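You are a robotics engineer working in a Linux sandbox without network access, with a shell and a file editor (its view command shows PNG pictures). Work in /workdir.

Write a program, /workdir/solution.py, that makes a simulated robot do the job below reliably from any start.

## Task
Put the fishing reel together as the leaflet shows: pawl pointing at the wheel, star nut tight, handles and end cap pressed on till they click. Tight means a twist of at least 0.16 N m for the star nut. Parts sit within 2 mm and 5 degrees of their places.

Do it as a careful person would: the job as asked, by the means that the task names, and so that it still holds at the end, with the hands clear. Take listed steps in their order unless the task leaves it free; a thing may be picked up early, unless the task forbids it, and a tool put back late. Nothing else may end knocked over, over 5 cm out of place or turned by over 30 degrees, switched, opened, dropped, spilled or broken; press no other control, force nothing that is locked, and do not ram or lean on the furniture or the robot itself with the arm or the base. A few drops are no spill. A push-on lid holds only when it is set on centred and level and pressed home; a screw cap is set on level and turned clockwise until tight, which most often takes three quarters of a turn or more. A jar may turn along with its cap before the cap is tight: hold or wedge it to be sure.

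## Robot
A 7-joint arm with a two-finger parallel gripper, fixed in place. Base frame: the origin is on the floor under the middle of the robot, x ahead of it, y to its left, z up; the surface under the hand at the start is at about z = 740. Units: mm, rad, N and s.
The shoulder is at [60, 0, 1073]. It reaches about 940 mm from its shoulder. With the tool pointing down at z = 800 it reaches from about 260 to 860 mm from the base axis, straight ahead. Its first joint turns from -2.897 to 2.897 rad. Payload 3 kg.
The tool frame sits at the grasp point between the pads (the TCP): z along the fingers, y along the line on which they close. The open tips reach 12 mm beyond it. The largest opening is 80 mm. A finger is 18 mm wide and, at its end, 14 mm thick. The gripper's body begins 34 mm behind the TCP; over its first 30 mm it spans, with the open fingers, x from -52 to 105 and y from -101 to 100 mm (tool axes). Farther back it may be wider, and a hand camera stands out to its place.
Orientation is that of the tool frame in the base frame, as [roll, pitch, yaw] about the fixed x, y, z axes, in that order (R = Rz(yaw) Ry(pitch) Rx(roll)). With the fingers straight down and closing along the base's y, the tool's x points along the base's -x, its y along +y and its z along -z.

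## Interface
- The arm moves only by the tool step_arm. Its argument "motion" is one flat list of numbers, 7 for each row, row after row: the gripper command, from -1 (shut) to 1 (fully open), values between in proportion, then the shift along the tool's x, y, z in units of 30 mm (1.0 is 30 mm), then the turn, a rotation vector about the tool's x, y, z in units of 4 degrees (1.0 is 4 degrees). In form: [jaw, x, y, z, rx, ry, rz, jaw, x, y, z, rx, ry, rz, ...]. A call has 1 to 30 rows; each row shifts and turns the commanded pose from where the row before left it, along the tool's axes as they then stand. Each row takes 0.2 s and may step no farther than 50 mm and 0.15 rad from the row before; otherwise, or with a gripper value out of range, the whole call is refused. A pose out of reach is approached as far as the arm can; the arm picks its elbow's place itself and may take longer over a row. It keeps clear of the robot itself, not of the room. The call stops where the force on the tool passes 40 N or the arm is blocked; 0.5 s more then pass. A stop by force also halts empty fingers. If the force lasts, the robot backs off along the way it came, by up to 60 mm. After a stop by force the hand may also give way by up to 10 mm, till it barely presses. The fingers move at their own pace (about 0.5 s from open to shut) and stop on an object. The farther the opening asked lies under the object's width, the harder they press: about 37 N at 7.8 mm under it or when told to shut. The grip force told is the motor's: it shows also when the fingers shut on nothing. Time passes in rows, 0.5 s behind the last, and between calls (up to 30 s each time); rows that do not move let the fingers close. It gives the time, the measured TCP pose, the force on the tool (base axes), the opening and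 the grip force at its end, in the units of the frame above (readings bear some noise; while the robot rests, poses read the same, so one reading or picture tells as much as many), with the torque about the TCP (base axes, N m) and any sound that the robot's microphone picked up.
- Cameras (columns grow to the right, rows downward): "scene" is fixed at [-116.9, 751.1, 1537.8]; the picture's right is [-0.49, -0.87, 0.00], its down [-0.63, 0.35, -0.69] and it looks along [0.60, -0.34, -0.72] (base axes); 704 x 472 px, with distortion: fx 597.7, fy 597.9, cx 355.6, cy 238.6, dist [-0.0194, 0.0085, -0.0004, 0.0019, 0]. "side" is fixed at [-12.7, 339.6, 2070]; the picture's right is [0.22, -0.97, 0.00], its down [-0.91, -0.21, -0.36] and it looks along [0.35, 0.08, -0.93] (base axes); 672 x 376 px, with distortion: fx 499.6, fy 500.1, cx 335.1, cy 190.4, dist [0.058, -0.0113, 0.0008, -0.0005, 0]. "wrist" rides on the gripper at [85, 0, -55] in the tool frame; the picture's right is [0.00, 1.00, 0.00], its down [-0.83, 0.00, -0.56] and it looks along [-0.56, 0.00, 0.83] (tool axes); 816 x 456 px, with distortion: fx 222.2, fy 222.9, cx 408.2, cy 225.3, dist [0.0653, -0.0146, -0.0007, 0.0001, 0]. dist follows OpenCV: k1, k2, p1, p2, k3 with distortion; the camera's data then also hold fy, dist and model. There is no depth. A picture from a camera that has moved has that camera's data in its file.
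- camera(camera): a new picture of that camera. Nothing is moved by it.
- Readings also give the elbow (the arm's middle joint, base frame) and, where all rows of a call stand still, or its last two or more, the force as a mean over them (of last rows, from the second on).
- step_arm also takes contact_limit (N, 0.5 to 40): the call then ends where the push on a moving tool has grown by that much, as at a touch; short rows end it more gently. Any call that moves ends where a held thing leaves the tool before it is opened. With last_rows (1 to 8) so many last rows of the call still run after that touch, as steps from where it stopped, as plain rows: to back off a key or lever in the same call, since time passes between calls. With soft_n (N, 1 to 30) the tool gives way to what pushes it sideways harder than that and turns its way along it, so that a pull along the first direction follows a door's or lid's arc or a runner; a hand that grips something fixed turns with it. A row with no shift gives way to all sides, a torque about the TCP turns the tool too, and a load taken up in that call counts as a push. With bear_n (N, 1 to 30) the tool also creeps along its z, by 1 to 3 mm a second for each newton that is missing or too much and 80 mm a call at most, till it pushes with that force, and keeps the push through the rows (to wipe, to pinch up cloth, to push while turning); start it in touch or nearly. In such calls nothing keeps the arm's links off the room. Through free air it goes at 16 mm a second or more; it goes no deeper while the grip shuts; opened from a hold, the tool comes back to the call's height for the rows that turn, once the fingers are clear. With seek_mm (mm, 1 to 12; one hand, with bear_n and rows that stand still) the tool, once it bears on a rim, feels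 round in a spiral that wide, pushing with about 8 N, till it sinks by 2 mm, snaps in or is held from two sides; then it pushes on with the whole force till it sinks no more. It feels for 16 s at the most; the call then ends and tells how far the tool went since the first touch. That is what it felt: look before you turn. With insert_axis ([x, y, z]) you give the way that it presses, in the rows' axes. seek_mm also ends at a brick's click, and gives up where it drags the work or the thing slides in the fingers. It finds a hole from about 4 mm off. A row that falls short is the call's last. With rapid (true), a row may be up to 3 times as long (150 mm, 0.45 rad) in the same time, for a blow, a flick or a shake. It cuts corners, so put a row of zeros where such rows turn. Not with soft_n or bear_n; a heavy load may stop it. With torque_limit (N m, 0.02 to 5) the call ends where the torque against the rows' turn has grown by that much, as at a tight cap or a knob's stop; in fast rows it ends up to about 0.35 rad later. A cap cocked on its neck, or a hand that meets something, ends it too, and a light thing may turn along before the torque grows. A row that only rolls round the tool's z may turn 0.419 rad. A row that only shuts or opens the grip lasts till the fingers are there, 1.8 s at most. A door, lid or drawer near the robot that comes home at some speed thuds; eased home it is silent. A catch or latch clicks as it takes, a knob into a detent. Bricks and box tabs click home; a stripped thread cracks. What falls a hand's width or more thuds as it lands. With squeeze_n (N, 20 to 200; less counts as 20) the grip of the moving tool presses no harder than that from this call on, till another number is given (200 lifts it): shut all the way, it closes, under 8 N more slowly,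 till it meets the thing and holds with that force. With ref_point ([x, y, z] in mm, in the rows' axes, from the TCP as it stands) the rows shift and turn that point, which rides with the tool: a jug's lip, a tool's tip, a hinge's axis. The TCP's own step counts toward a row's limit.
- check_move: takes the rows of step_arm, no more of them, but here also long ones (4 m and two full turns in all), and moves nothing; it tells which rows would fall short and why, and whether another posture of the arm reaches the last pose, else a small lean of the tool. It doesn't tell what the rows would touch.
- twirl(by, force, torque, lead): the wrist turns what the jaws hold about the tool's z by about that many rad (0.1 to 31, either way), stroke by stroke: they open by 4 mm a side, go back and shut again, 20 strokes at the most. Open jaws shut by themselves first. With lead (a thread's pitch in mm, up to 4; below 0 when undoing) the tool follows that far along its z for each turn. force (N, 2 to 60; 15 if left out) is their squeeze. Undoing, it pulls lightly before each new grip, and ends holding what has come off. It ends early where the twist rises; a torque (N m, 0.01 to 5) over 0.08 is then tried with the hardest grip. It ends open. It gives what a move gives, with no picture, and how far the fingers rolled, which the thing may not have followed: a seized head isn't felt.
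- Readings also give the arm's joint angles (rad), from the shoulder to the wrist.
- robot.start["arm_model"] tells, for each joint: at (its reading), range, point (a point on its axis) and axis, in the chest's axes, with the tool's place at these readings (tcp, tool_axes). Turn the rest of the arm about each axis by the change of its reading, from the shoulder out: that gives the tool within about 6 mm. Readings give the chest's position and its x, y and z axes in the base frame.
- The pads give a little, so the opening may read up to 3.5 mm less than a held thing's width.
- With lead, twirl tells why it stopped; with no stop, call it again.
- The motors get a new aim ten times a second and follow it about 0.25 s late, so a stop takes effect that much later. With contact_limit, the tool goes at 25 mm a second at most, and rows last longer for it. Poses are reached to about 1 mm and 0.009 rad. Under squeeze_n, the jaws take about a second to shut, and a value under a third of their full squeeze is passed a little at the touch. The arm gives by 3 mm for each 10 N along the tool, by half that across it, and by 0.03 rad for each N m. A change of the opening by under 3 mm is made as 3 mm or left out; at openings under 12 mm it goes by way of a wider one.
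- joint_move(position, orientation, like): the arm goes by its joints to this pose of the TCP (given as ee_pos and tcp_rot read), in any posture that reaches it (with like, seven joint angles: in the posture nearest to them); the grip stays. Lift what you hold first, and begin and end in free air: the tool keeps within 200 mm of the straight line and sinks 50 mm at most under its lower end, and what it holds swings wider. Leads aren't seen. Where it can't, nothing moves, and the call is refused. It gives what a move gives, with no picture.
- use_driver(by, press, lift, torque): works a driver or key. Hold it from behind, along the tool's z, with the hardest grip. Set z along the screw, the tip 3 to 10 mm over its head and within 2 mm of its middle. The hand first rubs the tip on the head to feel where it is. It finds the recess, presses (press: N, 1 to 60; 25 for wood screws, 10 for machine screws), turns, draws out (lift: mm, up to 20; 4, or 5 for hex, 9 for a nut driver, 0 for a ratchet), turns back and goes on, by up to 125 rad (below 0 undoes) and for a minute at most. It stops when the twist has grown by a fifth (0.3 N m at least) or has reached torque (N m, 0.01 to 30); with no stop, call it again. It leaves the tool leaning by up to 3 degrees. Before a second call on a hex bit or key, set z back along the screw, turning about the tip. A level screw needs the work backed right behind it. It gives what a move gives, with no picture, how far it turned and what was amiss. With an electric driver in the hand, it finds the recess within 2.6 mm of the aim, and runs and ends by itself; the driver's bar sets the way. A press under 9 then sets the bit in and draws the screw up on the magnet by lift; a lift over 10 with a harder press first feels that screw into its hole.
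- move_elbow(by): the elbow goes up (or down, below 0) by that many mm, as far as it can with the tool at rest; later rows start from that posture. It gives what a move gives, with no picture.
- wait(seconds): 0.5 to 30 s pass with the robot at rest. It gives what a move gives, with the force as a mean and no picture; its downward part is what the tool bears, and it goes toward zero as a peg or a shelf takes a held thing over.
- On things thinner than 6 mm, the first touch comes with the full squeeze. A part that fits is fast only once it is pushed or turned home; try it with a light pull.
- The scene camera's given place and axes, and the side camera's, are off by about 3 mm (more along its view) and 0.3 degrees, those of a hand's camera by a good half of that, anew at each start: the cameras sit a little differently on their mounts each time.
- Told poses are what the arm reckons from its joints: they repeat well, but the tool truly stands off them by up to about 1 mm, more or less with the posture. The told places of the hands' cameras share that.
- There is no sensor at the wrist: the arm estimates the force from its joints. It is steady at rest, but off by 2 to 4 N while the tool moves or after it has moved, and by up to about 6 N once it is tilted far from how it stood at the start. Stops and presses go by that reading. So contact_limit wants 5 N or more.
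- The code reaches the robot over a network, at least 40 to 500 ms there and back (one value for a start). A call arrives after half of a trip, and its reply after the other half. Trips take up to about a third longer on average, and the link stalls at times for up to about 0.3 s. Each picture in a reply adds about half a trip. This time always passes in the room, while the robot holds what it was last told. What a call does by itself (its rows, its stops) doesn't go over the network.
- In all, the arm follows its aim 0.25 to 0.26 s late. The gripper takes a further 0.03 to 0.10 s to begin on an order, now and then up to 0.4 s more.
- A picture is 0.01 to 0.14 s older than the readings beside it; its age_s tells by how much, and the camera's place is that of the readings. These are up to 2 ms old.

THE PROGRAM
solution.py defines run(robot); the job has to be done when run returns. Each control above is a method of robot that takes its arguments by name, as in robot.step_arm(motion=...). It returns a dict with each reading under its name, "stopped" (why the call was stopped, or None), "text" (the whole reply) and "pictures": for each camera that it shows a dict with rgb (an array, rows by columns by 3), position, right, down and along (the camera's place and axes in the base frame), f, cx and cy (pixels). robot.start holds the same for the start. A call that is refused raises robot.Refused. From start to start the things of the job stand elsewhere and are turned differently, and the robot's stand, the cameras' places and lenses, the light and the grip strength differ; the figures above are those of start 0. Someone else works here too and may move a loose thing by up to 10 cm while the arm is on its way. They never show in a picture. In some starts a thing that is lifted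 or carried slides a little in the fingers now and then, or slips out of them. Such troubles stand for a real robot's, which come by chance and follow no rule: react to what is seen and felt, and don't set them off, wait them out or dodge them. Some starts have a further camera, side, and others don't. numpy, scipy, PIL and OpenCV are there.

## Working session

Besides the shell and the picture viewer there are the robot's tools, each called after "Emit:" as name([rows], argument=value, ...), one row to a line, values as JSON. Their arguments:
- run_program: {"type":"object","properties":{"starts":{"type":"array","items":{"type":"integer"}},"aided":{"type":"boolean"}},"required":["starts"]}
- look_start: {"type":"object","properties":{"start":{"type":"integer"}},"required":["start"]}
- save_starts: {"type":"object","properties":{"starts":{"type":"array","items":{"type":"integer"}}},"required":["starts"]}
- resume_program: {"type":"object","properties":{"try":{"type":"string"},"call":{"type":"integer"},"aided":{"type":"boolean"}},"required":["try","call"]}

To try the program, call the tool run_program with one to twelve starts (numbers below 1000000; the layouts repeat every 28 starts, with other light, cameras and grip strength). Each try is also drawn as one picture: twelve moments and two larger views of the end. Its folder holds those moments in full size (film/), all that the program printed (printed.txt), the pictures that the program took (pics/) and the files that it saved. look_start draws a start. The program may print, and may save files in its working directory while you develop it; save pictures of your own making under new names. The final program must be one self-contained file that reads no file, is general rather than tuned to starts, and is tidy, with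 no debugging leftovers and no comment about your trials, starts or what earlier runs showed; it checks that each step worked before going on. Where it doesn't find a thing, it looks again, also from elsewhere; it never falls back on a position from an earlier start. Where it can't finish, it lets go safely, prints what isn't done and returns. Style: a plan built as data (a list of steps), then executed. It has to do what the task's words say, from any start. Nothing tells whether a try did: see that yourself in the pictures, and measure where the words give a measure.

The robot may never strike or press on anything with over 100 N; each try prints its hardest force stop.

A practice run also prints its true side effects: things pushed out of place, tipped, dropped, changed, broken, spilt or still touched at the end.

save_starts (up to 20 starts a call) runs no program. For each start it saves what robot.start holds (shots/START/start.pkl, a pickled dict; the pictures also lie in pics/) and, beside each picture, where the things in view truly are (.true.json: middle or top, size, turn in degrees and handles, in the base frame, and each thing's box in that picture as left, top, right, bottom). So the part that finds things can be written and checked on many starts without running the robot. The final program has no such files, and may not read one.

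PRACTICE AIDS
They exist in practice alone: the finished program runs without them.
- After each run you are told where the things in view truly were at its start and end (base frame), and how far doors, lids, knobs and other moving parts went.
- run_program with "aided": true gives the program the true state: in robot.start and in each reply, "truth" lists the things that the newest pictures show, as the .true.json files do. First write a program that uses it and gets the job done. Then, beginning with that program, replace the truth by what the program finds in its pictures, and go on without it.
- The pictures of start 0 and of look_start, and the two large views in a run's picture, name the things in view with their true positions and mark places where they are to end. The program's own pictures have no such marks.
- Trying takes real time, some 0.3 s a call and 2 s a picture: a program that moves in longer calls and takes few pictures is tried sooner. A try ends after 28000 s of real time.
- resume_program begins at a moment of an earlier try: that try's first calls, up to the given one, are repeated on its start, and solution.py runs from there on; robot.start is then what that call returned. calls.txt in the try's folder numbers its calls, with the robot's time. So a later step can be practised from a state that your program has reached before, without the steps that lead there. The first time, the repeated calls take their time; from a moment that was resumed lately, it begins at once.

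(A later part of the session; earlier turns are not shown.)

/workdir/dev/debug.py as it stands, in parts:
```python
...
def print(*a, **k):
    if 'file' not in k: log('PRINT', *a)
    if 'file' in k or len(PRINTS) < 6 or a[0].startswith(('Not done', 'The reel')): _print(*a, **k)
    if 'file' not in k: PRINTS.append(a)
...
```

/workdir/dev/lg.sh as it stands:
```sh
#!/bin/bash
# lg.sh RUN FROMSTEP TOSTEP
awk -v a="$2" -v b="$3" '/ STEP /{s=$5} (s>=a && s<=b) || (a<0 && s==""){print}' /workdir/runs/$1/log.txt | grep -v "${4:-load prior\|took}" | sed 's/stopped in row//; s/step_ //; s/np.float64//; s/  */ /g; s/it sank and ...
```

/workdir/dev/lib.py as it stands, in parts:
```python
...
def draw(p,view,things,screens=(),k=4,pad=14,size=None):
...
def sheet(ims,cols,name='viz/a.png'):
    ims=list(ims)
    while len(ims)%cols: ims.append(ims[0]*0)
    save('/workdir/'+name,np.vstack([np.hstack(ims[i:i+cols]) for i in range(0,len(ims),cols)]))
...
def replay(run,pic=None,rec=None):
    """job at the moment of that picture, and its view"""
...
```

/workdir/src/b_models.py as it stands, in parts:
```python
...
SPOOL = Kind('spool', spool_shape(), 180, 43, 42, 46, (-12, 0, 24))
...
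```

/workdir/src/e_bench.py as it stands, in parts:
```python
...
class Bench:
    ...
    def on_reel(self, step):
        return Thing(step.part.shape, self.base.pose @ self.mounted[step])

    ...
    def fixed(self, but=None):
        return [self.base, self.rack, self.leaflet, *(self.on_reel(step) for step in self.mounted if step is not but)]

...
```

```bash
cd /workdir && W=190 dev/lg.sh 025_start33 0 400 "load prior\|took" | head -150
```

```text
 14 p7 28s sight {'spool': [0], ' wheel': [0], 'pawl': [7], 'earing': [0, 0], 'washer': [0], 'collar': [0], 'ar nut': [0], 'handle': [0, 0, 390], 'nd cap': [0]}
 14 p7 28s survey base [751.1 120.7 740. ] 0.1 leaflet [151.8 -85.9 0. ] {'spool': 1, ' wheel': 1, 'pawl': 1, 'earing': 2, 'washer': 1, 'collar': 1, 'ar nut': 1, 'handle': 3, 'nd cap': 1} ca
 14 p7 28s STEP 0 click wheel on the spindle
 15 p7 28s plan grasp [711.6 249.4 753.5 75. 0. ] (True,)
 17 p8 49s measure click wheel 0.57 [712.4 248.8 745. ] lean 0 ERR [ 0.4 -0.2 0. ] tilt 0
 18 p8 49s plan grasp [712.4 248.8 753.5 75. 0. ] (True,)
 23 p8 56s plan mounting [751.6 120.8 849. 10. -0.3] 
 25 p9 61s load [0.57, 0.66] [-1.3 -0. 12.7] [751.7 120.1 907.8] lean 0 ERR [ 1.7 0.1 -0.2] tilt 0
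 25 p9 61s base [750.5 120.1 740. ] 0.1 []
 31 p9 73s [750. 119.6 861.1] F [ 1.2 -0.1 0.3] w 35.3 13: TOUCH 
 31 p9 73s seek from [ 0.7 -0.3 -31.7]
 32 p9 79s [751.2 120.5 846.2] F [-1.9 -1.2 1.6] w 35.3 3: SANK 
 32 p9 79s release [ 1.9 0.6 -46.6]
 35 p10 82s base [750.6 120.3 740. ] 0.1 []
 35 p10 82s inspect 0.6 -0.1 [750.3 120.1 784.9] lean 2 ERR [ 0.3 0.1 -0.1] tilt 0
 35 p10 82s STEP 1 pawl on the pawl pin
 36 p10 82s plan grasp [570. 256.1 760.9 16.9 28. ] (True,)
 38 p11 86s measure pawl 0.85 [577.5 258.1 746. ] lean 0 ERR [ 0.5 0.1 -0. ] tilt 0 dyaw 0.3 yaw 16
 39 p11 86s plan grasp [571.3 256.2 759.5 16.3 28. ] (True,)
 44 p11 92s plan mounting [750.7 78.4 795.2 90.1 27.7] 
 46 p12 97s load [0.85, 0.48] [ 9.2 0.6 17.1] [747.3 84.3 813.8] lean 0 ERR [-2.7 0.3 0.8] tilt 0 dyaw 24.8 yaw 90
 46 p12 97s base [749.7 120.1 740. ] 0.2 []
 54 p12 110s [750.3 79. 795.7] F [0.4 1.6 3.7] w 13.3 3: TOUCH 
 54 p12 110s release [ 0.1 0.6 -9.3]
 57 p13 112s base [750.3 120.8 740. ] 0.5 []
 57 p13 112s inspect 0.73 0.5 [753. 85.2 782. ] lean 0 ERR [-0. 1.2 -0. ] tilt 0 dyaw 0.4 yaw 65
 65 p14 123s base [749.4 120.1 740. ] 0.8 []
 65 p14 123s inspect 0.68 0.4 [749.9 84.9 781.9] lean 1 ERR [-0.1 -0.1 -0.1] tilt 0 dyaw 1.6 yaw 90
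 65 p14 123s STEP 2 bearing on the spindle
 66 p14 123s plan grasp [790.4 290.6 769.3 15. 24. ] (True,)
 68 p15 129s measure bearing 0.94 [791.1 290. 759. ] lean 0 ERR [1.1 0. 0. ] tilt 0
 69 p15 129s plan grasp [791. 290. 769. 15. 20.] (True,)
 75 p15 137s plan mounting [749.1 120.1 849. 10. 20.1] 
 77 p16 141s load [0.3, 0.71] [ 3.6 -0.1 12.9] [749.7 120.4 906.5] lean 0 ERR [1.7 0.4 0.5] tilt 1
 77 p16 141s base [750.8 119.9 740. ] -0.0 []
 84 p16 150s [750.1 120. 892.2] F [0.1 1. 3.4] w 24.5 10: TOUCH 
 84 p16 150s seek from [ 0.4 0.2 -1.1]
 85 p16 158s [751. 119.5 890.1] F [0.9 0.2 2.2] w 24.5 3: SANK 
 86 p16 160s [751. 119.5 890. ] F [-0.8 0.1 2.4] w 24.5 8: TOUCH 
 89 p17 163s load [0.83, 0.71] [ 3.9 0.2 12.8] [750.2 120.3 905.1] lean 0 ERR [1.2 0.3 0.1] tilt 1
 89 p17 163s base [750.3 120.2 740. ] -0.0 []
 93 p17 169s [752.8 119.9 893.3] F [-1.3 -0.7 1.9] w 24.5 9: TOUCH 
 93 p17 169s seek from [ 3.1 0. -0. ]
 94 p17 176s [750.3 119.7 891.5] F [-0.4 1. 2.9] w 24.5 3: SANK 
 95 p17 179s [750.9 119.6 890. ] F [-0.3 -0.1 2.4] w 24.5 10: TOUCH 
 98 p18 182s load [0.85, 0.62] [ 2.7 -0.1 13.7] [751.5 120. 905.7] lean 0 ERR [ 2.5 -0. -0.3] tilt 1
 98 p18 182s base [750.6 120.1 740. ] -0.0 []
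102 p18 189s [745.2 118.9 893.9] F [-1. -0.1 4.1] w 24.5 9: TOUCH 
102 p18 189s seek from [-3.2 -0.9 0.1]
103 p18 204s [751.3 120.5 890. ] F [-0.6 -0.8 0.8] w 24.5 3: SANK 
104 p18 206s [751.3 120.5 890. ] F [-1.2 -1. 2.3] w 24.5 8: TOUCH 
107 p19 209s load [0.84, 0.71] [ 3.7 -0.2 12.8] [749.4 119.9 906.2] lean 0 ERR [ 1.4 -0.1 0.2] tilt 1
107 p19 209s base [750.7 120.1 740. ] -0.0 []
109 p19 214s [749.8 120.1 892.2] F [-1.7 -0.2 4.1] w 24.5 10: TOUCH 
109 p19 214s seek from [ 0.1 -0.1 -1.1]
110 p19 220s [751. 120.4 890. ] F [1. 2. 0.2] w 24.5 3: SANK 
111 p19 222s [751. 120.4 890. ] F [-2.6 0.6 2.2] w 24.5 8: TOUCH 
112 p19 223s PRINT bearing on the spindle: the part does not go on
113 p19 223s plan parking [525. 225. 754.4 -60. 20.3] 
115 p19 231s [525.7 224.9 754.9] F [-1.1 0.4 3.6] w 24.5 10: TOUCH 
115 p19 231s release [-224.7 103.9 -138.4]
118 p19 234s plan viewing [750.7 120.1 926. 0. 0. ] 
120 p20 238s base [750.4 120.4 740. ] 0.0 []
120 p20 238s inspect 0.12 None None
121 p20 238s plan grasp [526. 224. 755.6 15.3 -0.1] (True,)
123 p21 243s measure bearing 0.94 [525.7 225.4 744. ] lean 0 ERR [ 0.7 0.4 -0. ] tilt 0
124 p21 243s plan grasp [525.7 225.4 754. 15. 0. ] (True,)
129 p21 249s plan mounting [749.9 120.3 849. 10. -0. ] 
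131 p22 253s load [0.94, 0.92] [-0.9 0.2 13.8] [751.5 120.9 906.3] lean 0 ERR [ 0.5 -0.1 0.3] tilt 1
131 p22 253s base [750.4 120.4 740. ] 0.0 []
135 p22 260s [749.7 120.2 892.5] F [-1.1 0.4 1.6] w 24.8 11: TOUCH 
135 p22 260s seek from [ 0. 0.2 -1.3]
136 p22 267s [749.4 119.9 890.5] F [-1.5 -0.6 0.5] w 24.8 3: SANK 
137 p22 270s [749.4 119.9 890.4] F [-1.4 -0.6 1.1] w 24.8 8: TOUCH 
140 p23 273s load [0.8, 0.89] [-0.9 0. 14. ] [750.6 119.7 906.3] lean 1 ERR [ 0.6 -0.3 0.3] tilt 1
140 p23 273s base [750.4 120.4 740. ] 0.1 []
143 p23 278s [753.2 120.9 895. ] F [-0.4 2.1 1.6] w 24.8 9: TOUCH 
143 p23 278s seek from [3.6 0.6 1. ]
144 p23 289s [751.1 119.9 890.3] F [-2.1 0.8 3.2] w 24.8 3: SANK 
145 p23 292s [751.2 119.9 890.3] F [-0.2 1.1 2.8] w 24.8 10: TOUCH 
148 p24 295s load [0.44, 0.92] [-0.5 -0.1 14.8] [751.1 120.2 904.8] lean 8 ERR [ 1.1 0.2 -0.2] tilt 8
148 p24 295s base [750.5 120.2 740. ] 0.1 []
150 p24 300s [744.7 119.6 894.9] F [0.4 2.1 2. ] w 24.8 10: TOUCH 
150 p24 300s seek from [-3.4 -0.2 0.3]
151 p24 310s [748.2 120. 890.8] F [-0.4 1.2 3.9] w 24.8 3: SANK 
152 p24 312s [748.3 120. 890.7] F [-1.2 -0.1 4. ] w 24.8 8: TOUCH 
155 p25 316s load [0.76, 0.89] [ 0.6 0.2 14. ] [749.2 120.3 907.1] lean 1 ERR [0.2 0.3 1.1] tilt 2
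155 p25 316s base [750.9 120.5 740. ] -0.0 []
160 p25 323s [749.5 119.9 893.5] F [-0.8 2. 2.3] w 24.8 10: TOUCH 
160 p25 323s seek from [-0.4 -0.2 -0.4]
161 p25 332s [749. 120.4 891.2] F [1.8 0.9 4.1] w 24.8 3: SANK 
162 p25 335s [749. 120.4 891.2] F [0.1 0.8 4.7] w 24.8 9: TOUCH 
163 p25 336s PRINT bearing on the spindle: the part does not go on
164 p25 336s plan parking [525. 225. 753.9 -60. 6.9] 
166 p25 344s [525.1 224.9 755. ] F [-0.9 0. 3.5] w 24.8 9: TOUCH 
166 p25 344s release [-225.1 103.5 -138.9]
169 p25 346s plan viewing [750.9 120.5 926. 0. 0. ] 
171 p26 350s base [750.5 120.4 740. ] 0.1 []
171 p26 350s inspect 0.15 None None
172 p26 350s plan grasp [525.8 224. 755.1 14. 0.1] (True,)
174 p27 355s measure bearing 0.91 [525.8 223.9 744. ] lean 0 ERR [-0.2 -0.1 0. ] tilt 0
175 p27 355s plan grasp [525.8 223.9 754. 15. 0. ] (True,)
181 p27 363s plan mounting [750.7 120.4 849. 10. 0.2] 
183 p28 367s load [0.91, 0.92] [-0.7 -0.2 14.5] [751.5 119.8 905.6] lean 0 ERR [ 1.5 -0.2 -0.4] tilt 0
183 p28 367s base [750.3 120.1 740. ] 0.0 []
186 p28 373s [750.3 120.6 891. ] F [-3.2 2.5 4.7] w 24.1 3: TOUCH 
186 p28 373s seek from [ 0.6 0.4 -3.5]
187 p28 378s [749.4 119.9 890.9] F [-2.6 0.5 3. ] w 24.1 3: SANK 
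188 p28 381s [749.5 120. 890.8] F [-2.1 -0.7 2.4] w 24.1 8: TOUCH 
191 p29 384s load [0.76, 0.88] [-0.3 -0.2 14.6] [749.8 119.9 906.2] lean 0 ERR [ 0.8 -0.1 0.2] tilt 1
191 p29 384s base [750.5 120.2 740. ] 0.0 []
194 p29 390s [754.1 121.3 895. ] F [-1.4 -0.1 1.2] w 24.1 11: TOUCH 
194 p29 390s seek from [3.8 1. 0.4]
195 p29 399s [750.5 120.8 891.3] F [-1.7 -0.3 1. ] w 24.1 3: SANK 
196 p29 401s [750.5 120.7 891.2] F [-1.3 -0.2 1.5] w 24.1 8: TOUCH 
199 p30 404s load [0.78, 0.91] [-1.1 -0.1 14.9] [751. 120.7 905. ] lean 0 ERR [1. 0.7 0. ] tilt 1
199 p30 404s base [750.5 120.4 740. ] 0.0 []
201 p30 409s [746.6 120.3 895. ] F [-1.4 -0.6 3.3] w 24.1 11: TOUCH 
201 p30 409s seek from [-2.8 0. 0.1]
202 p30 417s [749.9 120.7 891.3] F [-1.2 -0.2 3.5] w 24.1 3: SANK 
203 p30 420s [749.9 120.7 891.3] F [-1.7 -0.4 3.6] w 24.1 8: TOUCH 
206 p31 423s load [0.78, 0.89] [-0.8 -0.1 14.2] [751. 120.5 906.7] lean 1 ERR [1. 0.5 0.7] tilt 1
206 p31 423s base [750.8 120.3 740. ] 0.0 []
212 p31 432s [750.1 120.6 893.3] F [-0.4 0.5 2.7] w 24.1 11: TOUCH 
212 p31 432s seek from [-0.1 0.3 -0.9]
213 p31 442s [750.7 120. 891.1] F [-0.9 -0.3 0.2] w 24.1 3: SANK 
214 p31 444s [750.7 120. 891.1] F [-1.1 -0.3 1.2] w 24.1 8: TOUCH 
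215 p31 445s PRINT bearing on the spindle: the part does not go on
216 p31 445s plan parking [525. 225. 754.2 30. -0.9] 
218 p31 452s [524.5 224.3 754.8] F [-1.3 1.4 2.3] w 24.1 10: TOUCH 
218 p31 452s release [-225.7 104.2 -139.4]
221 p31 454s plan viewing [750.8 120.3 926. 30. 0. ] 
223 p32 458s base [750.1 120. 740. ] 0.1 []
223 p32 458s inspect 0.16 None None
224 p32 458s plan grasp [525. 224.5 754.6 30. 0. ] (True,)
226 p33 463s measure bearing 0.81 [524.5 224.2 744. ] lean 0 ERR [0.5 0.2 0. ] tilt 0
227 p33 463s plan grasp [524.5 224.2 754. 30. 0. ] (True,)
232 p33 470s plan mounting [749.9 120. 849. 10. -0.1] 
234 p34 474s load [0.81, 0.92] [-1.3 0. 14.5] [750.7 119.5 906.9] lean 0 ERR [0.7 0.5 0.9] tilt 0
234 p34 474s base [750.7 120.4 740. ] 0.1 []
237 p34 479s [749.4 120.4 893.4] F [0.4 2.1 4.1] w 24.1 10: TOUCH 
237 p34 479s seek from [-0. 0.2 -1.1]
238 p34 487s [749.7 120.7 891.1] F [ 1.6 -1.8 2. ] w 24.1 3: SANK 
239 p34 489s [749.8 120.7 891. ] F [ 1.6 -2. 2.7] w 24.1 8: TOUCH 
242 p35 492s load [0.76, 0.9] [-0.6 -0.1 14.3] [749.4 120.1 905.5] lean 0 ERR [0.4 0.1 0.5] tilt 0
242 p35 492s base [750.5 120.4 740. ] 0.1 []
244 p35 496s [753.5 121.1 894.9] F [-2.3 0.6 2.7] w 24.1 9: TOUCH 
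244 p35 496s seek from [3.6 0.8 0.6]
245 p35 507s [749.9 120.6 891. ] F [-0.1 -1. 1.2] w 24.1 3: SANK 
246 p35 510s [750. 120.6 890.9] F [-0.4 -1.5 0.9] w 24.1 8: TOUCH 
```

```bash
cd /workdir && W=190 dev/lg.sh 025_start33 2 400 "load prior\|took\| base " | sed -n '120,330p'
```

```text
267 p37 557s [752.9 120.5 816.9] F [-1.3 3.1 18. ] w 15.1 
268 p37 558s [752.8 121.1 815.8] F [-0.1 2.3 21. ] w 15.1 
269 p37 559s [752.7 120.9 814.2] F [-3. 2.3 23.1] w 15.1 
270 p37 560s [753.3 119.1 813.4] F [-4.1 1.3 25.4] w 15.5 
271 p37 561s [753.4 119. 813.4] F [-5.5 1. 29.1] w 15.5 
272 p37 562s [753.4 118.1 813.1] F [-5.3 1.5 34.4] w 15.8 
273 p37 565s pressed 0.3
273 p37 565s STEP 3 spool on the spindle
274 p37 565s plan grasp [609.9 175.3 753.5 -0. 0. ] (True,)
274 p37 565s plan grasp None (True,)
275 p37 565s plan grasp [629.6 -12.1 753.5 74.4 0. ] (False,)
275 p37 565s plan grasp None (True,)
275 p37 565s plan grasp None (False,)
275 p37 565s plan grasp None (True,)
275 p37 565s plan grasp None (False,)
275 p37 565s plan viewing None 
276 p38 565s measure handle 0.17 [912.4 225.6 793.5] lean 88 ERR [285.4 244.6 42.5] tilt 88 dyaw 51
276 p38 565s measure handle 0.16 [906.7 231.5 775.5] lean 87 ERR [279.7 250.5 24.5] tilt 88 dyaw 132
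276 p38 565s measure handle 0.0 [798.7 347.6 766.3] lean 87 ERR [171.7 366.6 15.3] tilt 88 dyaw 165
277 p38 565s plan grasp [484. -47. 757.5 44.4 -32.5] (True,)
279 p39 576s measure handle 0.0 [492.5 -58.4 751.3] lean 88 ERR [75.5 6.6 0.3] tilt 87 dyaw 75
279 p39 576s measure handle 0.68 [417.7 -64.8 751.3] lean 87 ERR [0.7 0.2 0.3] tilt 87 dyaw -89
279 p39 576s measure handle 0.2 [322.9 61.8 751.3] lean 88 ERR [-94.1 126.8 0.3] tilt 87 dyaw -145
280 p39 576s plan grasp [421.9 -59.2 757.5 53.2 -32.5] (True,)
282 p40 581s measure handle 0.59 [417.5 -64.9 751.3] lean 87 ERR [0.5 0.1 0.3] tilt 87 dyaw -89
283 p40 581s plan grasp [421.7 -59.3 757.5 53.3 -32.5] (True,)
290 p40 590s plan parking [450. -50. 757.7 0. -34.9] 
292 p40 596s [450.9 -49.6 757.7] F [-1.7 0.4 3.3] w 21.2 10: TOUCH 
292 p40 596s release [-322.9 -169.7 -128. ]
295 p40 599s plan grasp [ 783.3 -123.4 786. -10.7 -0. ] (True,)
297 p41 603s measure spool 0.77 [ 783.3 -123.4 763.5] lean 0 ERR [ 0.3 -0.4 0.5] tilt 0 dyaw -0.4 yaw 5
298 p41 603s plan grasp [ 783.2 -123.4 786. -10.4 0.2] (True,)
303 p41 610s plan mounting [750.6 120.5 849. 75.1 0.1] 
305 p42 615s load [0.77, 0.63] [ 1.6 -0.2 45.3] [750.9 119.7 926.3] lean 0 ERR [-0.1 -0.3 1.3] tilt 0 dyaw -0.2 yaw 90
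309 p42 628s release [ -0.2 -0.1 -77.3]
312 p43 630s inspect 0.64 1.1 [749.9 119.6 818.6] lean 0 ERR [-0.1 -0.4 1.6] tilt 0 dyaw -0.3 yaw 90
312 p43 630s STEP 4 bearing on the spindle
313 p43 630s plan grasp [790. 389.8 769.6 30. 24. ] (True,)
315 p44 638s measure bearing 0.79 [790.8 390.4 759. ] lean 0 ERR [0.8 0.4 0. ] tilt 0
316 p44 638s plan grasp [790.8 390.4 769. 30. 24. ] (True,)
322 p44 646s plan mounting [750.3 119.8 849.1 10. 23.9] 
324 p45 650s load [0.27, 0.68] [ 4.2 0.4 13. ] [750.9 119.9 906.8] lean 0 ERR [ 1.9 0.9 -0.2] tilt 0
331 p45 661s [748.9 119.5 894. ] F [-0.6 1.3 1.9] w 24.8 11: TOUCH 
331 p45 661s seek from [ 0.1 -0.2 0.4]
332 p45 667s [750.6 120.1 890.9] F [0.5 1.5 3.2] w 24.8 3: SANK 
333 p45 670s [750.7 120.1 890.6] F [0.6 1.5 3.2] w 24.8 11: TOUCH 
336 p46 673s load [0.69, 0.66] [ 5.8 0.1 12.3] [748.8 119.3 906. ] lean 0 ERR [0.8 0.3 0. ] tilt 2
339 p46 679s [753.7 121.3 893.8] F [0.1 1. 0.4] w 24.8 12: TOUCH 
339 p46 679s seek from [3.4 0.9 0.2]
340 p46 690s [751.4 120.5 890.1] F [ 0. 0.6 -0.3] w 24.8 3: SANK 
341 p46 693s [751.4 120.5 890.1] F [ 0.8 1.2 -0.6] w 24.8 10: TOUCH 
344 p47 696s load [0.39, 0.69] [ 3.1 0.1 12.2] [753.3 121.3 907.1] lean 10 ERR [4.3 0.3 1.1] tilt 4
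347 p47 702s [742.2 119. 893. ] F [-0.7 -1.3 3.5] w 24.8 8: TOUCH 
347 p47 702s seek from [-3.3 -0.4 1.2]
348 p47 720s [746.8 119.5 890.3] F [-5.8 0.8 7.8] w 24.8 
349 p47 723s [747.5 119.7 887.9] F [-5.8 -0.2 18.4] w 24.8 
352 p48 726s load [0.44, 0.71] [ 5.9 -0. 14.5] [747.6 120.2 906.8] lean 18 ERR [ 2.6 0.2 -0.2] tilt 21
359 p48 737s [752.6 120.7 893.8] F [-0.3 1.3 2.9] w 24.8 12: TOUCH 
359 p48 737s seek from [ 0.2 -0.1 -1.8]
360 p48 744s [753.9 120.8 891.7] F [-0.3 2.3 2.7] w 24.8 3: SANK 
361 p48 746s [753.9 120.7 891.6] F [-0.6 2.5 2.9] w 24.8 9: TOUCH 
361 p48 746s release [ 1.6 -0. -4. ]
364 p49 749s inspect 0.93 42.5 [749.7 120.1 881.5] lean 4 ERR [-0.3 0.1 1.5] tilt 4
365 p49 749s plan pressing [750. 120.3 855. 10. 0. ] 
368 p49 758s [752.6 121.2 867.4] F [-4.6 -0.4 24.3] w 15.1 
369 p49 759s [752.4 121. 866. ] F [-5. 1.6 23.8] w 15.1 
370 p49 760s [752.4 121.3 863.4] F [-3.7 2. 23. ] w 15.1 
371 p49 761s [752.4 121.1 861.7] F [-3.6 1.8 24.1] w 15.1 
372 p49 762s [752.5 121.2 858.9] F [-1.6 1.4 22.1] w 15.1 
373 p49 763s [752.4 121.4 857.2] F [-4.9 1.2 21.9] w 15.1 
374 p49 764s [752.6 121.2 855.3] F [-1.4 1.6 22. ] w 15.1 
375 p49 765s [752.5 121.3 854.7] F [-5. 2.7 24.5] w 15.1 
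376 p49 766s [752.5 121.3 854.7] F [-3.7 2.3 27.5] w 15.1 
377 p49 767s [752.5 121.3 854.6] F [-5.4 2.2 31. ] w 15.1 
378 p49 768s pressed -0.4
378 p49 768s STEP 5 washer on the spindle
379 p49 768s plan grasp [790.5 340.8 765.9 15. 24. ] (True,)
381 p50 773s measure washer 0.78 [791.7 340.6 757. ] lean 0 ERR [1.7 0.6 0. ] tilt 0
382 p50 773s plan grasp [791.7 340.6 765. 15. 24. ] (True,)
387 p50 780s plan mounting [749.1 120.2 852.2 10. 24.3] 
389 p51 785s load [0.21, 0.79] [ 1.1 -0. 8.8] [752.2 121.7 905.4] lean 0 ERR [3.2 0.7 0.4] tilt 0
396 p51 794s [747.3 120.6 889.2] F [-1.5 1.8 2.5] w 28.1 9: TOUCH 
396 p51 794s seek from [-0.1 0.8 0.7]
397 p51 802s [750.8 120.9 853.4] F [-1.9 0.3 1.9] w 28.1 3: SANK 
397 p51 802s release [ 3.4 1.1 -35.1]
400 p52 805s inspect 0.72 -0.2 [750.1 120.6 844.8] lean 0 ERR [0.1 0.6 0.8] tilt 0
400 p52 805s STEP 6 collar on the spindle
401 p52 805s plan grasp [609.9 175.3 753.5 -0. 0. ] (True,)
403 p53 810s measure collar 0.78 [610.6 175. 744.5] lean 0 ERR [ 0.6 -0. 0.5] tilt 0
404 p53 810s plan grasp [610.6 175. 753.5 -0. 0. ] (True,)
409 p53 818s plan mounting [750.2 120.2 860.2 10. -0. ] 
411 p54 821s load [0.78, 0.62] [-0.3 -0.3 13.2] [750.8 121. 906.9] lean 1 ERR [ 0.8 -0. -0.1] tilt 1
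414 p54 830s release [ 1. 0.7 -34. ]
417 p55 832s inspect 0.76 -0.2 [749.7 120.7 851.3] lean 1 ERR [-0.3 -0.3 1.3] tilt 0
417 p55 832s STEP 7 star nut on the spindle
418 p55 832s plan grasp [616.1 316.2 754.1 42.1 -0. ] (True,)
420 p56 838s measure star nut 0.93 [617. 316. 746.5] lean 0 ERR [ 0. -0. 0.5] tilt 0 dyaw 0.6 yaw -18
421 p56 838s plan grasp [617. 316. 753.5 42.6 0. ] (True,)
426 p56 845s plan mounting [749.3 120.3 869.5 10. -0. ] 
428 p57 849s load [0.93, 0.92] [-0.6 -0.1 13. ] [748.6 120.1 908.7] lean 0 ERR [0.6 0.1 0.7] tilt 0 dyaw 0.1 yaw 10
435 p57 860s [750.4 120.1 879. ] F [ 2.2 -0.8 1.7] w 42.5 6: TOUCH 
435 p57 860s release [ 1.6 -0.3 -14. ]
438 p58 863s inspect 0.84 10.4 [749.7 120.1 872.9] lean 1 ERR [-0.3 0.1 1.9] tilt 0 dyaw -0.7 yaw 10
441 p58 920s twirl [750.1 119.9 876.3] F [-0.9 0.4 1.4] w 64.8 12.566
442 p58 974s twirl [750.6 120. 873.8] F [ 0.2 0.2 -0.1] w 64.8 12.566
443 p58 1036s twirl [749.8 119.7 870.7] F [ 1.3 -1.6 0.7] w 65.2 the twist at the wrist rose to the torque asked for 11.921
445 p59 1037s inspect 0.89 1.4 [749.7 120.1 863.9] lean 0 ERR [-0.3 0.1 1.9] tilt 0 dyaw -0.4 yaw 10
445 p59 1037s STEP 8 handle on the right pin
446 p59 1037s plan grasp [450.1 -49.6 757.6 -0.3 -35.2] (True,)
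448 p60 1042s measure handle 0.59 [443.1 -49.1 751.3] lean 88 ERR [ 0.1 -0.1 0.3] tilt 88 dyaw -88
449 p60 1042s plan grasp [450.1 -49.1 757.5 0.1 -32.5] (True,)
454 p60 1050s plan mounting [746.2 61.5 846.9 50. 55. ] 
456 p61 1056s load [0.59, 0.58] [15.5 0.2 18.9] [749.4 66.5 877.9] lean 0 ERR [0.4 0.5 0.9] tilt 1
459 p61 1064s [746.3 60.4 849.1] F [-1.6 -0.6 1.8] w 21.2 6: TOUCH 
459 p61 1064s release [ 0.3 -0.2 -15. ]
462 p62 1066s inspect 0.7 1.7 [750.2 65.6 841.2] lean 0 ERR [0.2 0.6 0.2] tilt 0
463 p62 1066s plan pressing [749.7 66.2 867. 10. 0. ] 
467 p62 1075s [750.3 66.2 868.5] F [-3.4 1.9 8.2] w 0.0 
468 p62 1076s [751.1 66.5 868.2] F [-4.1 0.6 10.3] w 0.0 
469 p62 1077s [751.3 66.3 868. ] F [-4. 1.2 11.9] w 0.0 
470 p62 1078s [751.8 66.3 867.3] F [-5.5 0.4 14.3] w 0.0 
471 p62 1079s [751.9 66.2 867. ] F [-5.4 1.2 17.8] w 0.0 
472 p62 1080s [752. 65.4 866.4] F [-4.5 1.6 19.3] w 0.0 ['heard: snap'] 
473 p62 1081s pressed -0.6
474 p63 1081s inspect 0.6 0.3 [750.9 64.9 839.8] lean 2 ERR [-1.1 -0.1 1.8] tilt 2
474 p63 1081s STEP 9 handle on the left pin
474 p63 1081s plan grasp None (True,)
475 p63 1081s plan grasp [629.6 -12.1 753.5 74.4 0. ] (False,)
477 p64 1087s measure handle 0.78 [627.3 -19.2 751.3] lean 88 ERR [ 0.3 -0.2 0.3] tilt 88 dyaw 0
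477 p64 1087s plan grasp None (True,)
478 p64 1087s plan grasp [629.2 -12.4 753.5 74.2 0. ] (False,)
483 p64 1094s plan parking [ 625. -100. 753.7 0. -2.5] 
485 p64 1102s [625.5 -99.7 753.6] F [-1. -0.3 3.5] w 21.2 10: TOUCH 
485 p64 1102s release [-146. -274.1 -88.6]
488 p64 1104s plan grasp [625.5 -99.7 757.7 0.2 -35.3] (True,)
490 p65 1107s measure handle 0.65 [ 618.2 -103.9 751.3] lean 87 ERR [0.2 0.1 0.3] tilt 86 dyaw -81
491 p65 1107s plan grasp [ 625.2 -103.9 757.5 0.4 -32.5] (True,)
496 p65 1115s plan mounting [744.7 179.3 846.3 -50. 54.7] 
498 p66 1121s load [0.65, 0.47] [14.5 -0.4 19.2] [748.4 173.3 878. ] lean 0 ERR [ 0.4 -0.7 1. ] tilt 2
506 p66 1134s [744.5 180.1 848.2] F [0.8 2.3 2.9] w 21.2 6: TOUCH 
506 p66 1134s release [ -0.3 -0.1 -15.2]
509 p67 1136s inspect 0.53 1.1 [749.1 174. 840.6] lean 1 ERR [ 0.1 0. -0.4] tilt 0
510 p67 1136s plan pressing [749.6 174.6 867. 10. 0. ] 
516 p67 1147s [750.6 175.1 868.1] F [-1.1 -2.7 9.6] w 0.0 
517 p67 1148s [750.6 175.1 867.8] F [-1.3 -2. 12.8] w 0.0 
518 p67 1149s [750.9 176.2 866.1] F [-1.8 -0.1 13.3] w 0.0 ['heard: snap'] 
519 p67 1150s pressed -0.9
520 p68 1150s inspect 0.4 10.9 [739.4 170.4 850.4] lean 2 ERR [-9.6 -2.6 11.4] tilt 0
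520 p68 1150s PRINT handle on the left pin: the part has not clicked home
521 p68 1150s plan viewing [738.7 172.9 916.5 0. 0. ] 
523 p69 1154s inspect 0.33 None None
529 p72 1165s sight {'handle': [[1036.0, 254.0, 751.0], [931.0, 240.0, 751.0]]}
529 p72 1165s plan grasp None (True,)
529 p72 1165s plan grasp None (False,)
529 p72 1165s plan viewing None 
530 p73 1165s measure handle 0.0 None
530 p73 1165s measure handle 0.0 None
530 p73 1165s measure handle 0.04 [887.9 154.1 755.5] lean 0 ERR [138.9 -18.9 -83.5] tilt 0
530 p73 1165s plan grasp None (True,)
530 p73 1165s plan grasp None (False,)
530 p73 1165s plan viewing None 
531 p74 1165s measure handle 0.0 None
531 p74 1165s measure handle 0.51 [814.7 306. 751.3] lean 87 ERR [ 65.7 133. -87.7] tilt 0 dyaw 88
531 p74 1165s measure handle 0.59 [874.2 287.7 751.3] lean 87 ERR [125.2 114.7 -87.7] tilt 0 dyaw 89
531 p74 1165s plan grasp None (True,)
531 p74 1165s plan grasp None (False,)
537 p74 1165s plan dragging None 
537 p74 1165s PRINT handle on the left pin: no pose for freeing the handle is in reach
538 p74 1165s plan viewing [736.2 173. 916.5 30. 0. ] 
540 p75 1182s inspect 0.3 None None
540 p75 1182s plan grasp None (True,)
540 p75 1182s plan grasp None (False,)
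541 p75 1182s plan viewing [874.2 287.7 901.3 210. -25. ] 
543 p76 1190s measure handle 0.0 None
543 p76 1190s measure handle 0.15 [919.5 225.4 808.8] lean 87 ERR [170.5 52.4 -30.2] tilt 0 dyaw -154
543 p76 1190s measure handle 0.1 [999.5 236.5 755.3] lean 87 ERR [250.5 63.5 -83.7] tilt 0 dyaw -70
550 p79 1211s sight {'handle': [[803.0, 88.0, 834.0], [802.0, 169.0, 834.0]]}
550 p79 1211s plan grasp None (True,)
550 p79 1211s plan grasp None (False,)
551 p79 1211s plan viewing [788.7 83.5 909.2 0. 0. ] 
553 p80 1220s measure handle 0.05 [787.8 97.6 834. ] lean 88 ERR [36.8 32.6 -6. ] tilt 0 dyaw -110
553 p80 1220s plan grasp None (True,)
553 p80 1220s plan grasp None (False,)
554 p80 1220s plan viewing [786.6 169.4 879.6 30. 0. ] 
556 p81 1224s measure handle 0.02 [786.8 169.6 834. ] lean 88 ERR [37.8 -3.4 -5. ] tilt 0 dyaw 35
556 p81 1224s measure handle 0.41 [800.9 227.4 751.3] lean 88 ERR [ 51.9 54.4 -87.7] tilt 0 dyaw 54
556 p81 1224s measure handle 0.23 [902.9 232. 760.8] lean 88 ERR [153.9 59. -78.2] tilt 0 dyaw -129
556 p81 1224s plan grasp None (True,)
556 p81 1224s plan grasp None (False,)
560 p81 1224s plan dragging (array([801.7, 225.2, 778.5, 110. , -28. ]), array([-58. , 15.5, 0. ])) 
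564 p81 1246s plan grasp None (True,)
564 p81 1246s plan grasp None (False,)
565 p81 1246s plan viewing [742.9 242.9 861.3 30. 0. ] 
567 p82 1251s measure handle 0.0 [756.2 256.1 755.5] lean 0 ERR [ 13.2 83.1 -84.5] tilt 0
567 p82 1251s measure handle 0.0 None
567 p82 1251s measure handle 0.03 [869.1 217. 755.5] lean 0 ERR [126.1 44. -84.5] tilt 0
571 p84 1264s sight {'handle': [[743.0, 174.0, 824.0], [690.0, 131.0, 823.0]]}
572 p84 1264s plan grasp [743. 173.9 846.1 -45. 38. ] (True,)
574 p85 1273s measure handle 0.47 [747.2 168.6 834. ] lean 88 ERR [ 4.2 -4.4 -6. ] tilt 0 dyaw -31
574 p85 1273s plan grasp None (True,)
574 p85 1273s plan grasp None (False,)
575 p85 1273s plan dragging (array([747.2, 168.6, 858.4, -70. , 0. ]), array([-15.5, 58. , 0. ])) 
577 p85 1281s [746.4 169.3 866.9] F [0. 1.4 3.3] w 0.0 7: TOUCH 
579 p85 1287s plan grasp None (True,)
580 p85 1287s plan grasp [736.2 221.3 834.3 -49.2 8. ] (False,)
582 p86 1290s measure handle 0.0 [726.9 221.2 751.3] lean 87 ERR [-17.1 48.2 -88.7] tilt 0 dyaw -166
582 p86 1290s measure handle 0.49 [747.5 167.4 834. ] lean 87 ERR [ 3.5 -5.6 -6. ] tilt 0 dyaw -40
582 p86 1290s measure handle 0.04 [731.2 149.5 838.2] lean 0 ERR [-12.8 -23.5 -1.8] tilt 0
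582 p86 1290s plan grasp None (True,)
582 p86 1290s plan grasp None (False,)
583 p86 1290s plan dragging (array([747.5, 167.4, 858.4, -80. , 0. ]), array([-15.5, 58. , 0. ])) 
```

```bash
cd /workdir && W=170 dev/lg.sh 025_start40 7 400 "load prior\|took" | head -120
```

```text
242 p40 409s STEP 7 star nut on the spindle
243 p40 409s plan grasp [472.5 263.9 753.5 32. 0. ] (True,)
245 p41 414s measure star nut 0.95 [473.6 264.8 746.5] lean 0 ERR [-0.4 -0.2 0.5] tilt 0 dyaw 0.3 yaw -28
246 p41 414s plan grasp [473.6 264.8 753.5 32.3 0. ] (True,)
252 p41 422s plan mounting [699.6 20.1 869.5 10. 0.3] 
254 p42 426s load [0.95, 0.93] [-0.2 0.7 13.6] [701. 21.1 907.5] lean 0 ERR [ 0. 1.1 -0.5] tilt 0 dyaw 0.0 yaw 10
254 p42 426s base [698.6 19.9 740. ] 0.2 [91.2]
257 p42 432s [699.3 19.8 891.5] F [ 0.3 -0.1 -0.4] w 42.5 12: TOUCH 
257 p42 432s seek from [ 0.8 0.6 -2.1]
258 p42 436s [699.9 20.4 878.6] F [ 1.6 1. -0.9] w 42.5 3: SANK 
258 p42 436s release [ 1.5 1.2 -15. ]
261 p43 438s base [698.6 19.7 740. ] 0.1 [91.2]
261 p43 438s inspect 0.89 10.0 [698.8 20.2 872.5] lean 1 ERR [-1.2 0.2 1.5] tilt 0 dyaw -0.0 yaw 10
264 p43 495s twirl [700. 20.1 877.2] F [ 0.2 -1.1 -2.8] w 64.9 12.566
265 p43 549s twirl [700.2 20.3 875.2] F [ 1.2 0.7 -0.9] w 64.9 12.566
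266 p43 611s twirl [700.3 20. 872.4] F [-0.8 0.1 -1.8] w 64.9 the twist at the wrist rose to the torque asked for 11.921
268 p44 612s base [698.9 19.4 740. ] 0.1 [91.2]
268 p44 612s inspect 0.91 1.1 [699. 20. 863.6] lean 1 ERR [-1. -0. 0.6] tilt 0 dyaw 0.2 yaw 10
268 p44 612s STEP 8 handle on the right pin
268 p44 612s plan grasp None (True,)
269 p44 612s plan grasp [ 455.2 -251. 753.5 20. 0. ] (False,)
271 p45 618s measure handle 0.77 [ 461. -247.3 751.3] lean 88 ERR [-1. -0.3 0.3] tilt 88 dyaw -0
271 p45 618s plan grasp None (True,)
272 p45 618s plan grasp [ 454.4 -249.6 753.5 18.9 0. ] (False,)
277 p45 625s plan parking [ 475. -275. 754. 60. 2.3] 
279 p45 631s [ 475.1 -275.3 753.9] F [-0.8 1.8 -2.1] w 21.1 10: TOUCH 
279 p45 631s release [-213.5 -220.6 -88.7]
282 p45 633s plan grasp [ 475.4 -274.9 757.6 -119.9 -35. ] (True,)
284 p46 640s measure handle 0.83 [ 476.1 -265.6 751.3] lean 87 ERR [ 0.1 -0.6 0.3] tilt 86 dyaw -81
285 p46 640s plan grasp [ 472.4 -271.5 757.5 -121.6 -32.5] (True,)
290 p46 646s plan mounting [696.4 -39.2 846.9 50. 55. ] 
293 p47 656s load [0.83, 0.46] [15. 0.5 18.7] [700. -33.7 876.3] lean 0 ERR [-0. 1.3 0.3] tilt 2
293 p47 656s base [699. 19.8 740. ] -0.2 [82.0]
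296 p47 663s [687.2 -40.2 863.4] F [ 1.9 2. -3.1] w 21.1 10: TOUCH 
296 p47 663s seek from [-0.1 -1. -0.1]
297 p47 671s [684.1 -41.2 845.2] F [ 1.2 0.6 -0.3] w 21.1 3: SANK 
297 p47 671s release [ -3.1 -1.9 -18.3]
300 p48 673s base [698.5 20.1 740. ] -0.0 [82.0]
300 p48 673s inspect 0.4 -0.4 [688.9 -32.7 839.1] lean 2 ERR [0.9 2.3 0.1] tilt 0
301 p48 673s plan pressing [690.9 -33.6 867. 0. 0. ] 
308 p48 684s [691.5 -34.8 865.3] F [ 0.3 -1.8 10.5] w 0.0 
309 p48 685s [691.9 -35.3 865.2] F [-0.8 -1.1 14.5] w 0.0 
310 p48 686s [692.1 -35.4 865. ] F [-0.5 -2.7 17.4] w 0.0 
311 p48 687s [692.4 -35.6 864.8] F [-1.5 -2.1 21.2] w 0.0 
312 p48 688s [692.5 -35.7 864.6] F [-1.3 -2.9 24.8] w 0.0 
313 p48 689s [692.5 -35.8 864.5] F [-2.3 -3. 27.1] w 0.0 
314 p48 690s [692.7 -35.9 864.5] F [-3.5 -2.9 30.9] w 0.0 
315 p48 691s pressed -2.5
316 p49 691s base [697.7 19.6 740. ] 0.1 [82.0]
316 p49 691s inspect 0.62 -3.0 [690. -35.7 836.5] lean 0 ERR [ 2. 0.3 -2.5] tilt 1
316 p49 691s PRINT handle on the right pin: the part has not clicked home
317 p49 691s plan viewing [690.1 -34.1 916.5 0. 0. ] 
319 p50 694s base [697.6 19.5 740. ] 0.1 [82.0]
319 p50 694s inspect 0.69 -4.1 [690. -35.9 835.4] lean 0 ERR [ 2. 0.1 -3.6] tilt 1
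320 p51 694s base [697.6 19.5 740. ] 0.1 [82.0]
320 p51 694s inspect 0.75 -4.1 [690.1 -36.1 835.4] lean 0 ERR [ 2.1 -0.1 -3.6] tilt 1
321 p51 694s plan pressing [690.1 -34.2 867. 0. 0. ] 
327 p51 704s [690.6 -34.4 865.1] F [-1.3 -0.2 11.5] w 0.0 
328 p51 704s [691. -34.5 864.9] F [-2.3 -1. 15.2] w 0.0 
329 p51 706s [691.1 -34.4 864.8] F [-2.6 -1.5 18.8] w 0.0 
330 p51 706s [691.4 -34.9 864.7] F [-4.1 -2.2 22.7] w 0.0 
331 p51 707s [691.9 -36.3 864.5] F [-4.4 -2.7 26.2] w 0.0 
332 p51 708s [692.1 -36.4 864.4] F [-4.5 -2.8 29.6] w 0.0 
333 p51 710s pressed -2.6
334 p52 710s base [697.5 19.7 740. ] 0.0 [143.7]
334 p52 710s inspect 0.13 None None
335 p52 710s plan viewing [741.2 -12.3 886.5 -30. 0. ] 
337 p53 713s base [699.4 19.8 740. ] -0.1 [143.7]
337 p53 713s inspect 0.15 None None
337 p53 713s PRINT handle on the right pin: the part is not on its post
338 p53 713s plan viewing [743. -12.3 886.5 -30. 0. ] 
340 p54 716s base [699.3 20.1 740. ] -0.1 [143.7]
340 p54 716s inspect 0.15 None None
341 p54 716s plan grasp [ 601.2 -207.6 757.5 -80.2 -32.5] (True,)
343 p55 721s measure handle 0.6 [ 600.3 -200.2 751.3] lean 87 ERR [ 0.3 -0.2 0.3] tilt 88 dyaw -1
344 p55 721s plan grasp [ 601.5 -207.1 757.5 -80.7 -32.5] (True,)
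349 p55 728s plan mounting [744. -18.3 846.6 100. 55.2] 
352 p56 737s load [0.6, 0.56] [14.8 0.8 20.1] [741.3 -10.7 878.1] lean 0 ERR [-0.7 2.3 0.1] tilt 0
352 p56 737s base [699.1 19.5 740. ] -0.4 [143.7]
360 p56 748s release [ 0.5 -0.2 -17.2]
363 p57 750s base [699.2 20. 740. ] -0.3 [143.7]
363 p57 750s inspect 0.38 -0.5 [742.5 -12.6 839. ] lean 1 ERR [-1.5 2.4 -0. ] tilt 1
364 p57 750s plan pressing [742.7 -12.3 867. 0. 0. ] 
371 p57 762s [743.7 -12.7 865.4] F [-0.7 -0.3 9.1] w 0.0 
372 p57 763s [744.1 -12.8 865.2] F [-1.6 -1.8 12.1] w 0.0 
373 p57 764s [744.3 -12.8 865.1] F [-1.9 -1.1 15.3] w 0.0 
374 p57 765s [744.5 -12.8 864.9] F [-3.2 -1. 18.8] w 0.0 
375 p57 766s [744.7 -13. 864.7] F [-4.7 -1. 22.3] w 0.0 
376 p57 767s [745. -12.8 864.5] F [-5.6 -0.8 24.7] w 0.0 
377 p57 768s pressed -2.5
378 p58 768s base [700.6 19.9 740. ] 0.0 [143.7]
378 p58 768s inspect 0.72 -2.0 [744.6 -14.4 837.5] lean 1 ERR [ 0.6 0.6 -1.5] tilt 1
378 p58 768s PRINT handle on the right pin: the part has not clicked home
379 p58 768s plan viewing [744.3 -12.1 886.5 -30. 0. ] 
381 p59 772s base [698.9 19.6 740. ] 0.1 [143.7]
381 p59 772s inspect 0.68 -0.0 [742.2 -14.6 839.5] lean 2 ERR [-1.8 0.4 0.5] tilt 1
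382 p60 772s base [699. 19.2 740. ] 0.0 [143.7]
382 p60 772s inspect 0.69 0.0 [742.4 -14.7 839.5] lean 2 ERR [-1.6 0.3 0.5] tilt 1
383 p60 772s plan pressing [742.7 -12.8 867. 0. 0. ] 
390 p60 782s [743.4 -13.7 864.9] F [ 0.5 -4.3 10.2] w 0.0 
391 p60 783s [743.6 -13.7 864.8] F [ 0.4 -4.2 13.4] w 0.0 
392 p60 784s [743.8 -13.5 864.7] F [-1. -4.2 16.8] w 0.0 
393 p60 785s [744. -13.7 864.7] F [-2.1 -4.2 19.1] w 0.0 
394 p60 786s [744.1 -13.7 864.6] F [-2.4 -3.3 22.6] w 0.0 
395 p60 787s [744.3 -13.7 864.4] F [-3.5 -3.3 26. ] w 0.0 
396 p60 788s pressed -2.6
397 p61 788s base [699.4 19.6 740. ] 0.1 [143.7]
397 p61 788s inspect 0.68 -1.3 [743.7 -14.7 838.1] lean 2 ERR [-0.3 0.3 -0.9] tilt 1
397 p61 788s PRINT handle on the right pin: the part has not clicked home
398 p61 788s plan viewing [743.1 -12.4 886.5 -30. 0. ] 
400 p62 792s base [699.3 20. 740. ] 0.1 [143.7]
400 p62 792s inspect 0.64 0.2 [742.6 -14. 839.7] lean 2 ERR [-1.4 1. 0.7] tilt 1
401 p63 792s base [699.4 20. 740. ] -0.0 [143.7]
401 p63 792s inspect 0.65 0.3 [742.7 -14. 839.8] lean 2 ERR [-1.3 1. 0.8] tilt 1
402 p63 792s plan pressing [743.1 -12.1 867. 0. 0. ] 
409 p63 803s [745.3 -13.3 864.8] F [-0.4 -1.4 12.3] w 0.0 
410 p63 804s [745.4 -13.1 864.8] F [-1.6 -1.4 15.6] w 0.0 
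411 p63 804s [745.5 -13.2 864.6] F [-2. -0.7 18.9] w 0.0 
412 p63 806s [745.7 -13.2 864.5] F [-3.1 -0.5 22.6] w 0.0 
413 p63 806s [745.8 -13.1 864.4] F [-4.3 -0.5 24.7] w 0.0 
```

```bash
cd /workdir && W=170 dev/lg.sh 025_start54 5 5 "load prior\|took" | head -60; ls runs/025_start54 runs/025_start54/film | head -40; cat runs/025_start54/printed.txt
```

```text
163 p25 274s STEP 5 washer on the spindle
164 p25 274s plan grasp [459.6 659.2 765. 44.6 16. ] (True,)
166 p26 278s measure washer 0.79 [463.4 669.1 755.7] lean 25 ERR [ 1.4 0.1 -0.3] tilt 25
166 p26 278s plan grasp None (True,)
167 p26 278s plan grasp [461. 671.5 764. 135.3 20. ] (False,)
169 p27 283s measure washer 0.89 [460.8 672.5 752.2] lean 24 ERR [-1.2 3.5 -3.8] tilt 25
169 p27 283s plan grasp None (True,)
170 p27 283s plan grasp [458.5 674.8 762.4 135. 8. ] (False,)
172 p28 286s measure washer 0.9 [462.1 671.1 753.5] lean 24 ERR [ 0.1 2.1 -2.5] tilt 25
172 p28 286s plan grasp None (True,)
173 p28 286s plan grasp [459.8 673.4 762.4 135. 8. ] (False,)
175 p28 290s [459.5 672.4 768.3] F [0.1 1.1 1.1] w 41.5 5: TOUCH 
175 p28 290s PRINT washer on the spindle: the fingers landed on something beside the washer
176 p28 290s plan viewing [587.5 472.8 926. 60. 0. ] 
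178 p29 295s base [587.3 473. 740. ] 45.0 [90.5]
178 p29 295s inspect 0.47 None None
178 p29 295s plan grasp None (True,)
179 p29 295s plan grasp [459.8 673.4 762.4 135. 8. ] (False,)
181 p30 300s measure washer 0.93 [463.2 670. 755.1] lean 25 ERR [ 1.2 1. -0.9] tilt 25
181 p30 300s plan grasp None (True,)
182 p30 300s plan grasp [460.8 672.3 764. 134.9 20. ] (False,)
184 p31 303s measure washer 0.87 [461.1 671.9 752.7] lean 25 ERR [-0.9 2.9 -3.3] tilt 25
184 p31 303s plan grasp None (True,)
185 p31 303s plan grasp [458.8 674.3 762.4 135. 8. ] (False,)
187 p32 306s measure washer 0.92 [463.4 669.8 755.7] lean 25 ERR [ 1.4 0.8 -0.3] tilt 25
187 p32 306s plan grasp None (True,)
188 p32 306s plan grasp [461. 672.2 764. 135.1 20. ] (False,)
190 p33 309s measure washer 0.75 [460.6 672.5 752.4] lean 24 ERR [-1.4 3.5 -3.6] tilt 25
190 p33 309s plan grasp None (True,)
191 p33 309s plan grasp [458.4 674.8 762.4 134.8 8. ] (False,)
193 p34 312s measure washer 0.89 [462.3 671. 753.4] lean 24 ERR [ 0.3 2. -2.6] tilt 25
194 p34 312s plan grasp [460. 673.3 761.8 134.7 4.4] (True,)
196 p34 316s [459.6 673.7 767.9] F [-2.2 1.6 0.7] w 41.3 5: TOUCH 
196 p34 316s PRINT washer on the spindle: the fingers landed on something beside the washer
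197 p34 316s plan viewing [587.3 473. 926. 60. 0. ] 
199 p35 321s base [587.6 472.8 740. ] 45.0 [90.6]
199 p35 321s inspect 0.42 None None
200 p35 321s plan grasp [460. 673.3 761.8 134.7 4.4] (True,)
202 p36 326s measure washer 0.83 [463.5 669.8 755.7] lean 25 ERR [ 1.5 0.8 -0.3] tilt 25
202 p36 326s plan grasp None (True,)
203 p36 326s plan grasp [461.1 672.2 764. 135. 20. ] (False,)
205 p37 329s measure washer 0.86 [460.6 672.7 751.8] lean 24 ERR [-1.4 3.7 -4.2] tilt 25
205 p37 329s plan grasp None (True,)
206 p37 329s plan grasp [458.3 675. 762.4 135.2 8. ] (False,)
208 p38 332s measure washer 0.91 [462.2 671. 753.7] lean 24 ERR [ 0.2 2. -2.3] tilt 25
208 p38 332s plan grasp None (True,)
209 p38 332s plan grasp [459.9 673.3 762.4 135.1 8. ] (False,)
211 p38 336s [460. 672.7 768.2] F [-0.1 2.2 2.6] w 41.3 5: TOUCH 
211 p38 336s PRINT washer on the spindle: the fingers landed on something beside the washer
212 p38 336s plan viewing [587.6 472.8 926. 60. 0. ] 
214 p39 340s base [587.4 473. 740. ] 45.0 [90.6]
214 p39 340s inspect 0.46 None None
214 p39 340s plan grasp None (True,)
215 p39 340s plan grasp [459.9 673.3 762.4 135.1 8. ] (False,)
217 p40 346s measure washer 0.92 [463.4 670.1 755.1] lean 25 ERR [ 1.4 1.1 -0.9] tilt 25
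217 p40 346s plan grasp None (True,)
218 p40 346s plan grasp [461. 672.5 764. 135.1 20. ] (False,)
220 p41 349s measure washer 0.85 [460.6 672.4 752.4] lean 24 ERR [-1.4 3.4 -3.6] tilt 25
220 p41 349s plan grasp None (True,)
221 p41 349s plan grasp [458.3 674.7 762.4 135.7 8. ] (False,)
runs/025_start54:
calls.txt
film
film.png
log.txt
pics
printed.txt
rec.pkl
solution.py

runs/025_start54/film:
00_0s.png
01_28s.png
02_64s.png
03_99s.png
04_127s.png
05_162s.png
06_205s.png
07_253s.png
08_321s.png
09_426s.png
10_631s.png
11_768s.png
washer on the spindle: the fingers landed on something beside the washer
washer on the spindle: the fingers landed on something beside the washer
washer on the spindle: the fingers landed on something beside the washer
The reel is put together.
clock 767.9 real 547 cpu 64
```

```bash
cd /workdir && cat dev/t21.py; cat > dev/t22.py <<'E'
from lib import *
run=sys.argv[1]; ims=[]
for pic in map(int,sys.argv[2:]):
    j,v=replay(run,pic); b=j.bench
    sp=[t for t in j.r['truth'] if t['name'].endswith('spool')]
    step=[s for s in b.mounted if s.part is SPOOL][0]
    print(pic,sp and sp[0]['yaw'],b.on_reel(step).yaw, j.arm.pose)
    im=draw(v.p,v,[b.on_reel(step)],b.fixed(step),size=500,pad=20); ims.append(im)
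sheet(ims,3)
E
cd dev && python3 t22.py 025_start40 42 43 44 47 48 52
```

```text
exec(open('/workdir/dev/lib.py').read())
for run in ('024_start27','024_start5','024_start23'):
    o=[]
    for r in recs(run):
        if r['tag']=='look' and r['step'] is not None and r['step']>=4 and r['pic']<52:
            j,v=replay(run,r['pic']); b=j.bench; T=[t for t in r['truth'] if 'spool' in t['name']]
            if not T or np.hypot(*(j.arm.place-b.base.place)[:2])>90: continue
            sp=b.on_reel(PLAN[3]); scr=b.fixed(PLAN[3])[:9]+([j.arm.held] if j.arm.load else [])
            pin=search(PIN,[sp.pose@frame(yaw=t) for t in np.arange(0,360,1.5)],NO_SHIFT,[v],scr); pin,q=fit(pin,[v],(.15,.15,0,0,0,2),scr)
            o.append(f"p{r['pic']}s{r['step']}t{j.arm.pose[4]:.0f} {q:.2f}/{wrap(pin.yaw-T[0]['yaw'],180):.1f}")
    print(run,' | '.join(o))
42 89.0 13.586252535773781 [700.9   20.4  914.6   10.12   0.23]
43 89.0 91.37613812312948 [699.7   20.4  913.5   10.12   0.29]
44 89.0 91.33653807661231 [700.1   20.1  912.2    9.89  -0.4 ]
47 89.0 91.29994494015969 [696.1  -39.1  883.8   50.14  55.  ]
48 92.0 81.81277625690767 [684.3  -40.8  879.7   49.94  55.12]
52 95.0 82.07258247270293 [689.9  -34.4  883.8    0.03  -0.17]
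```

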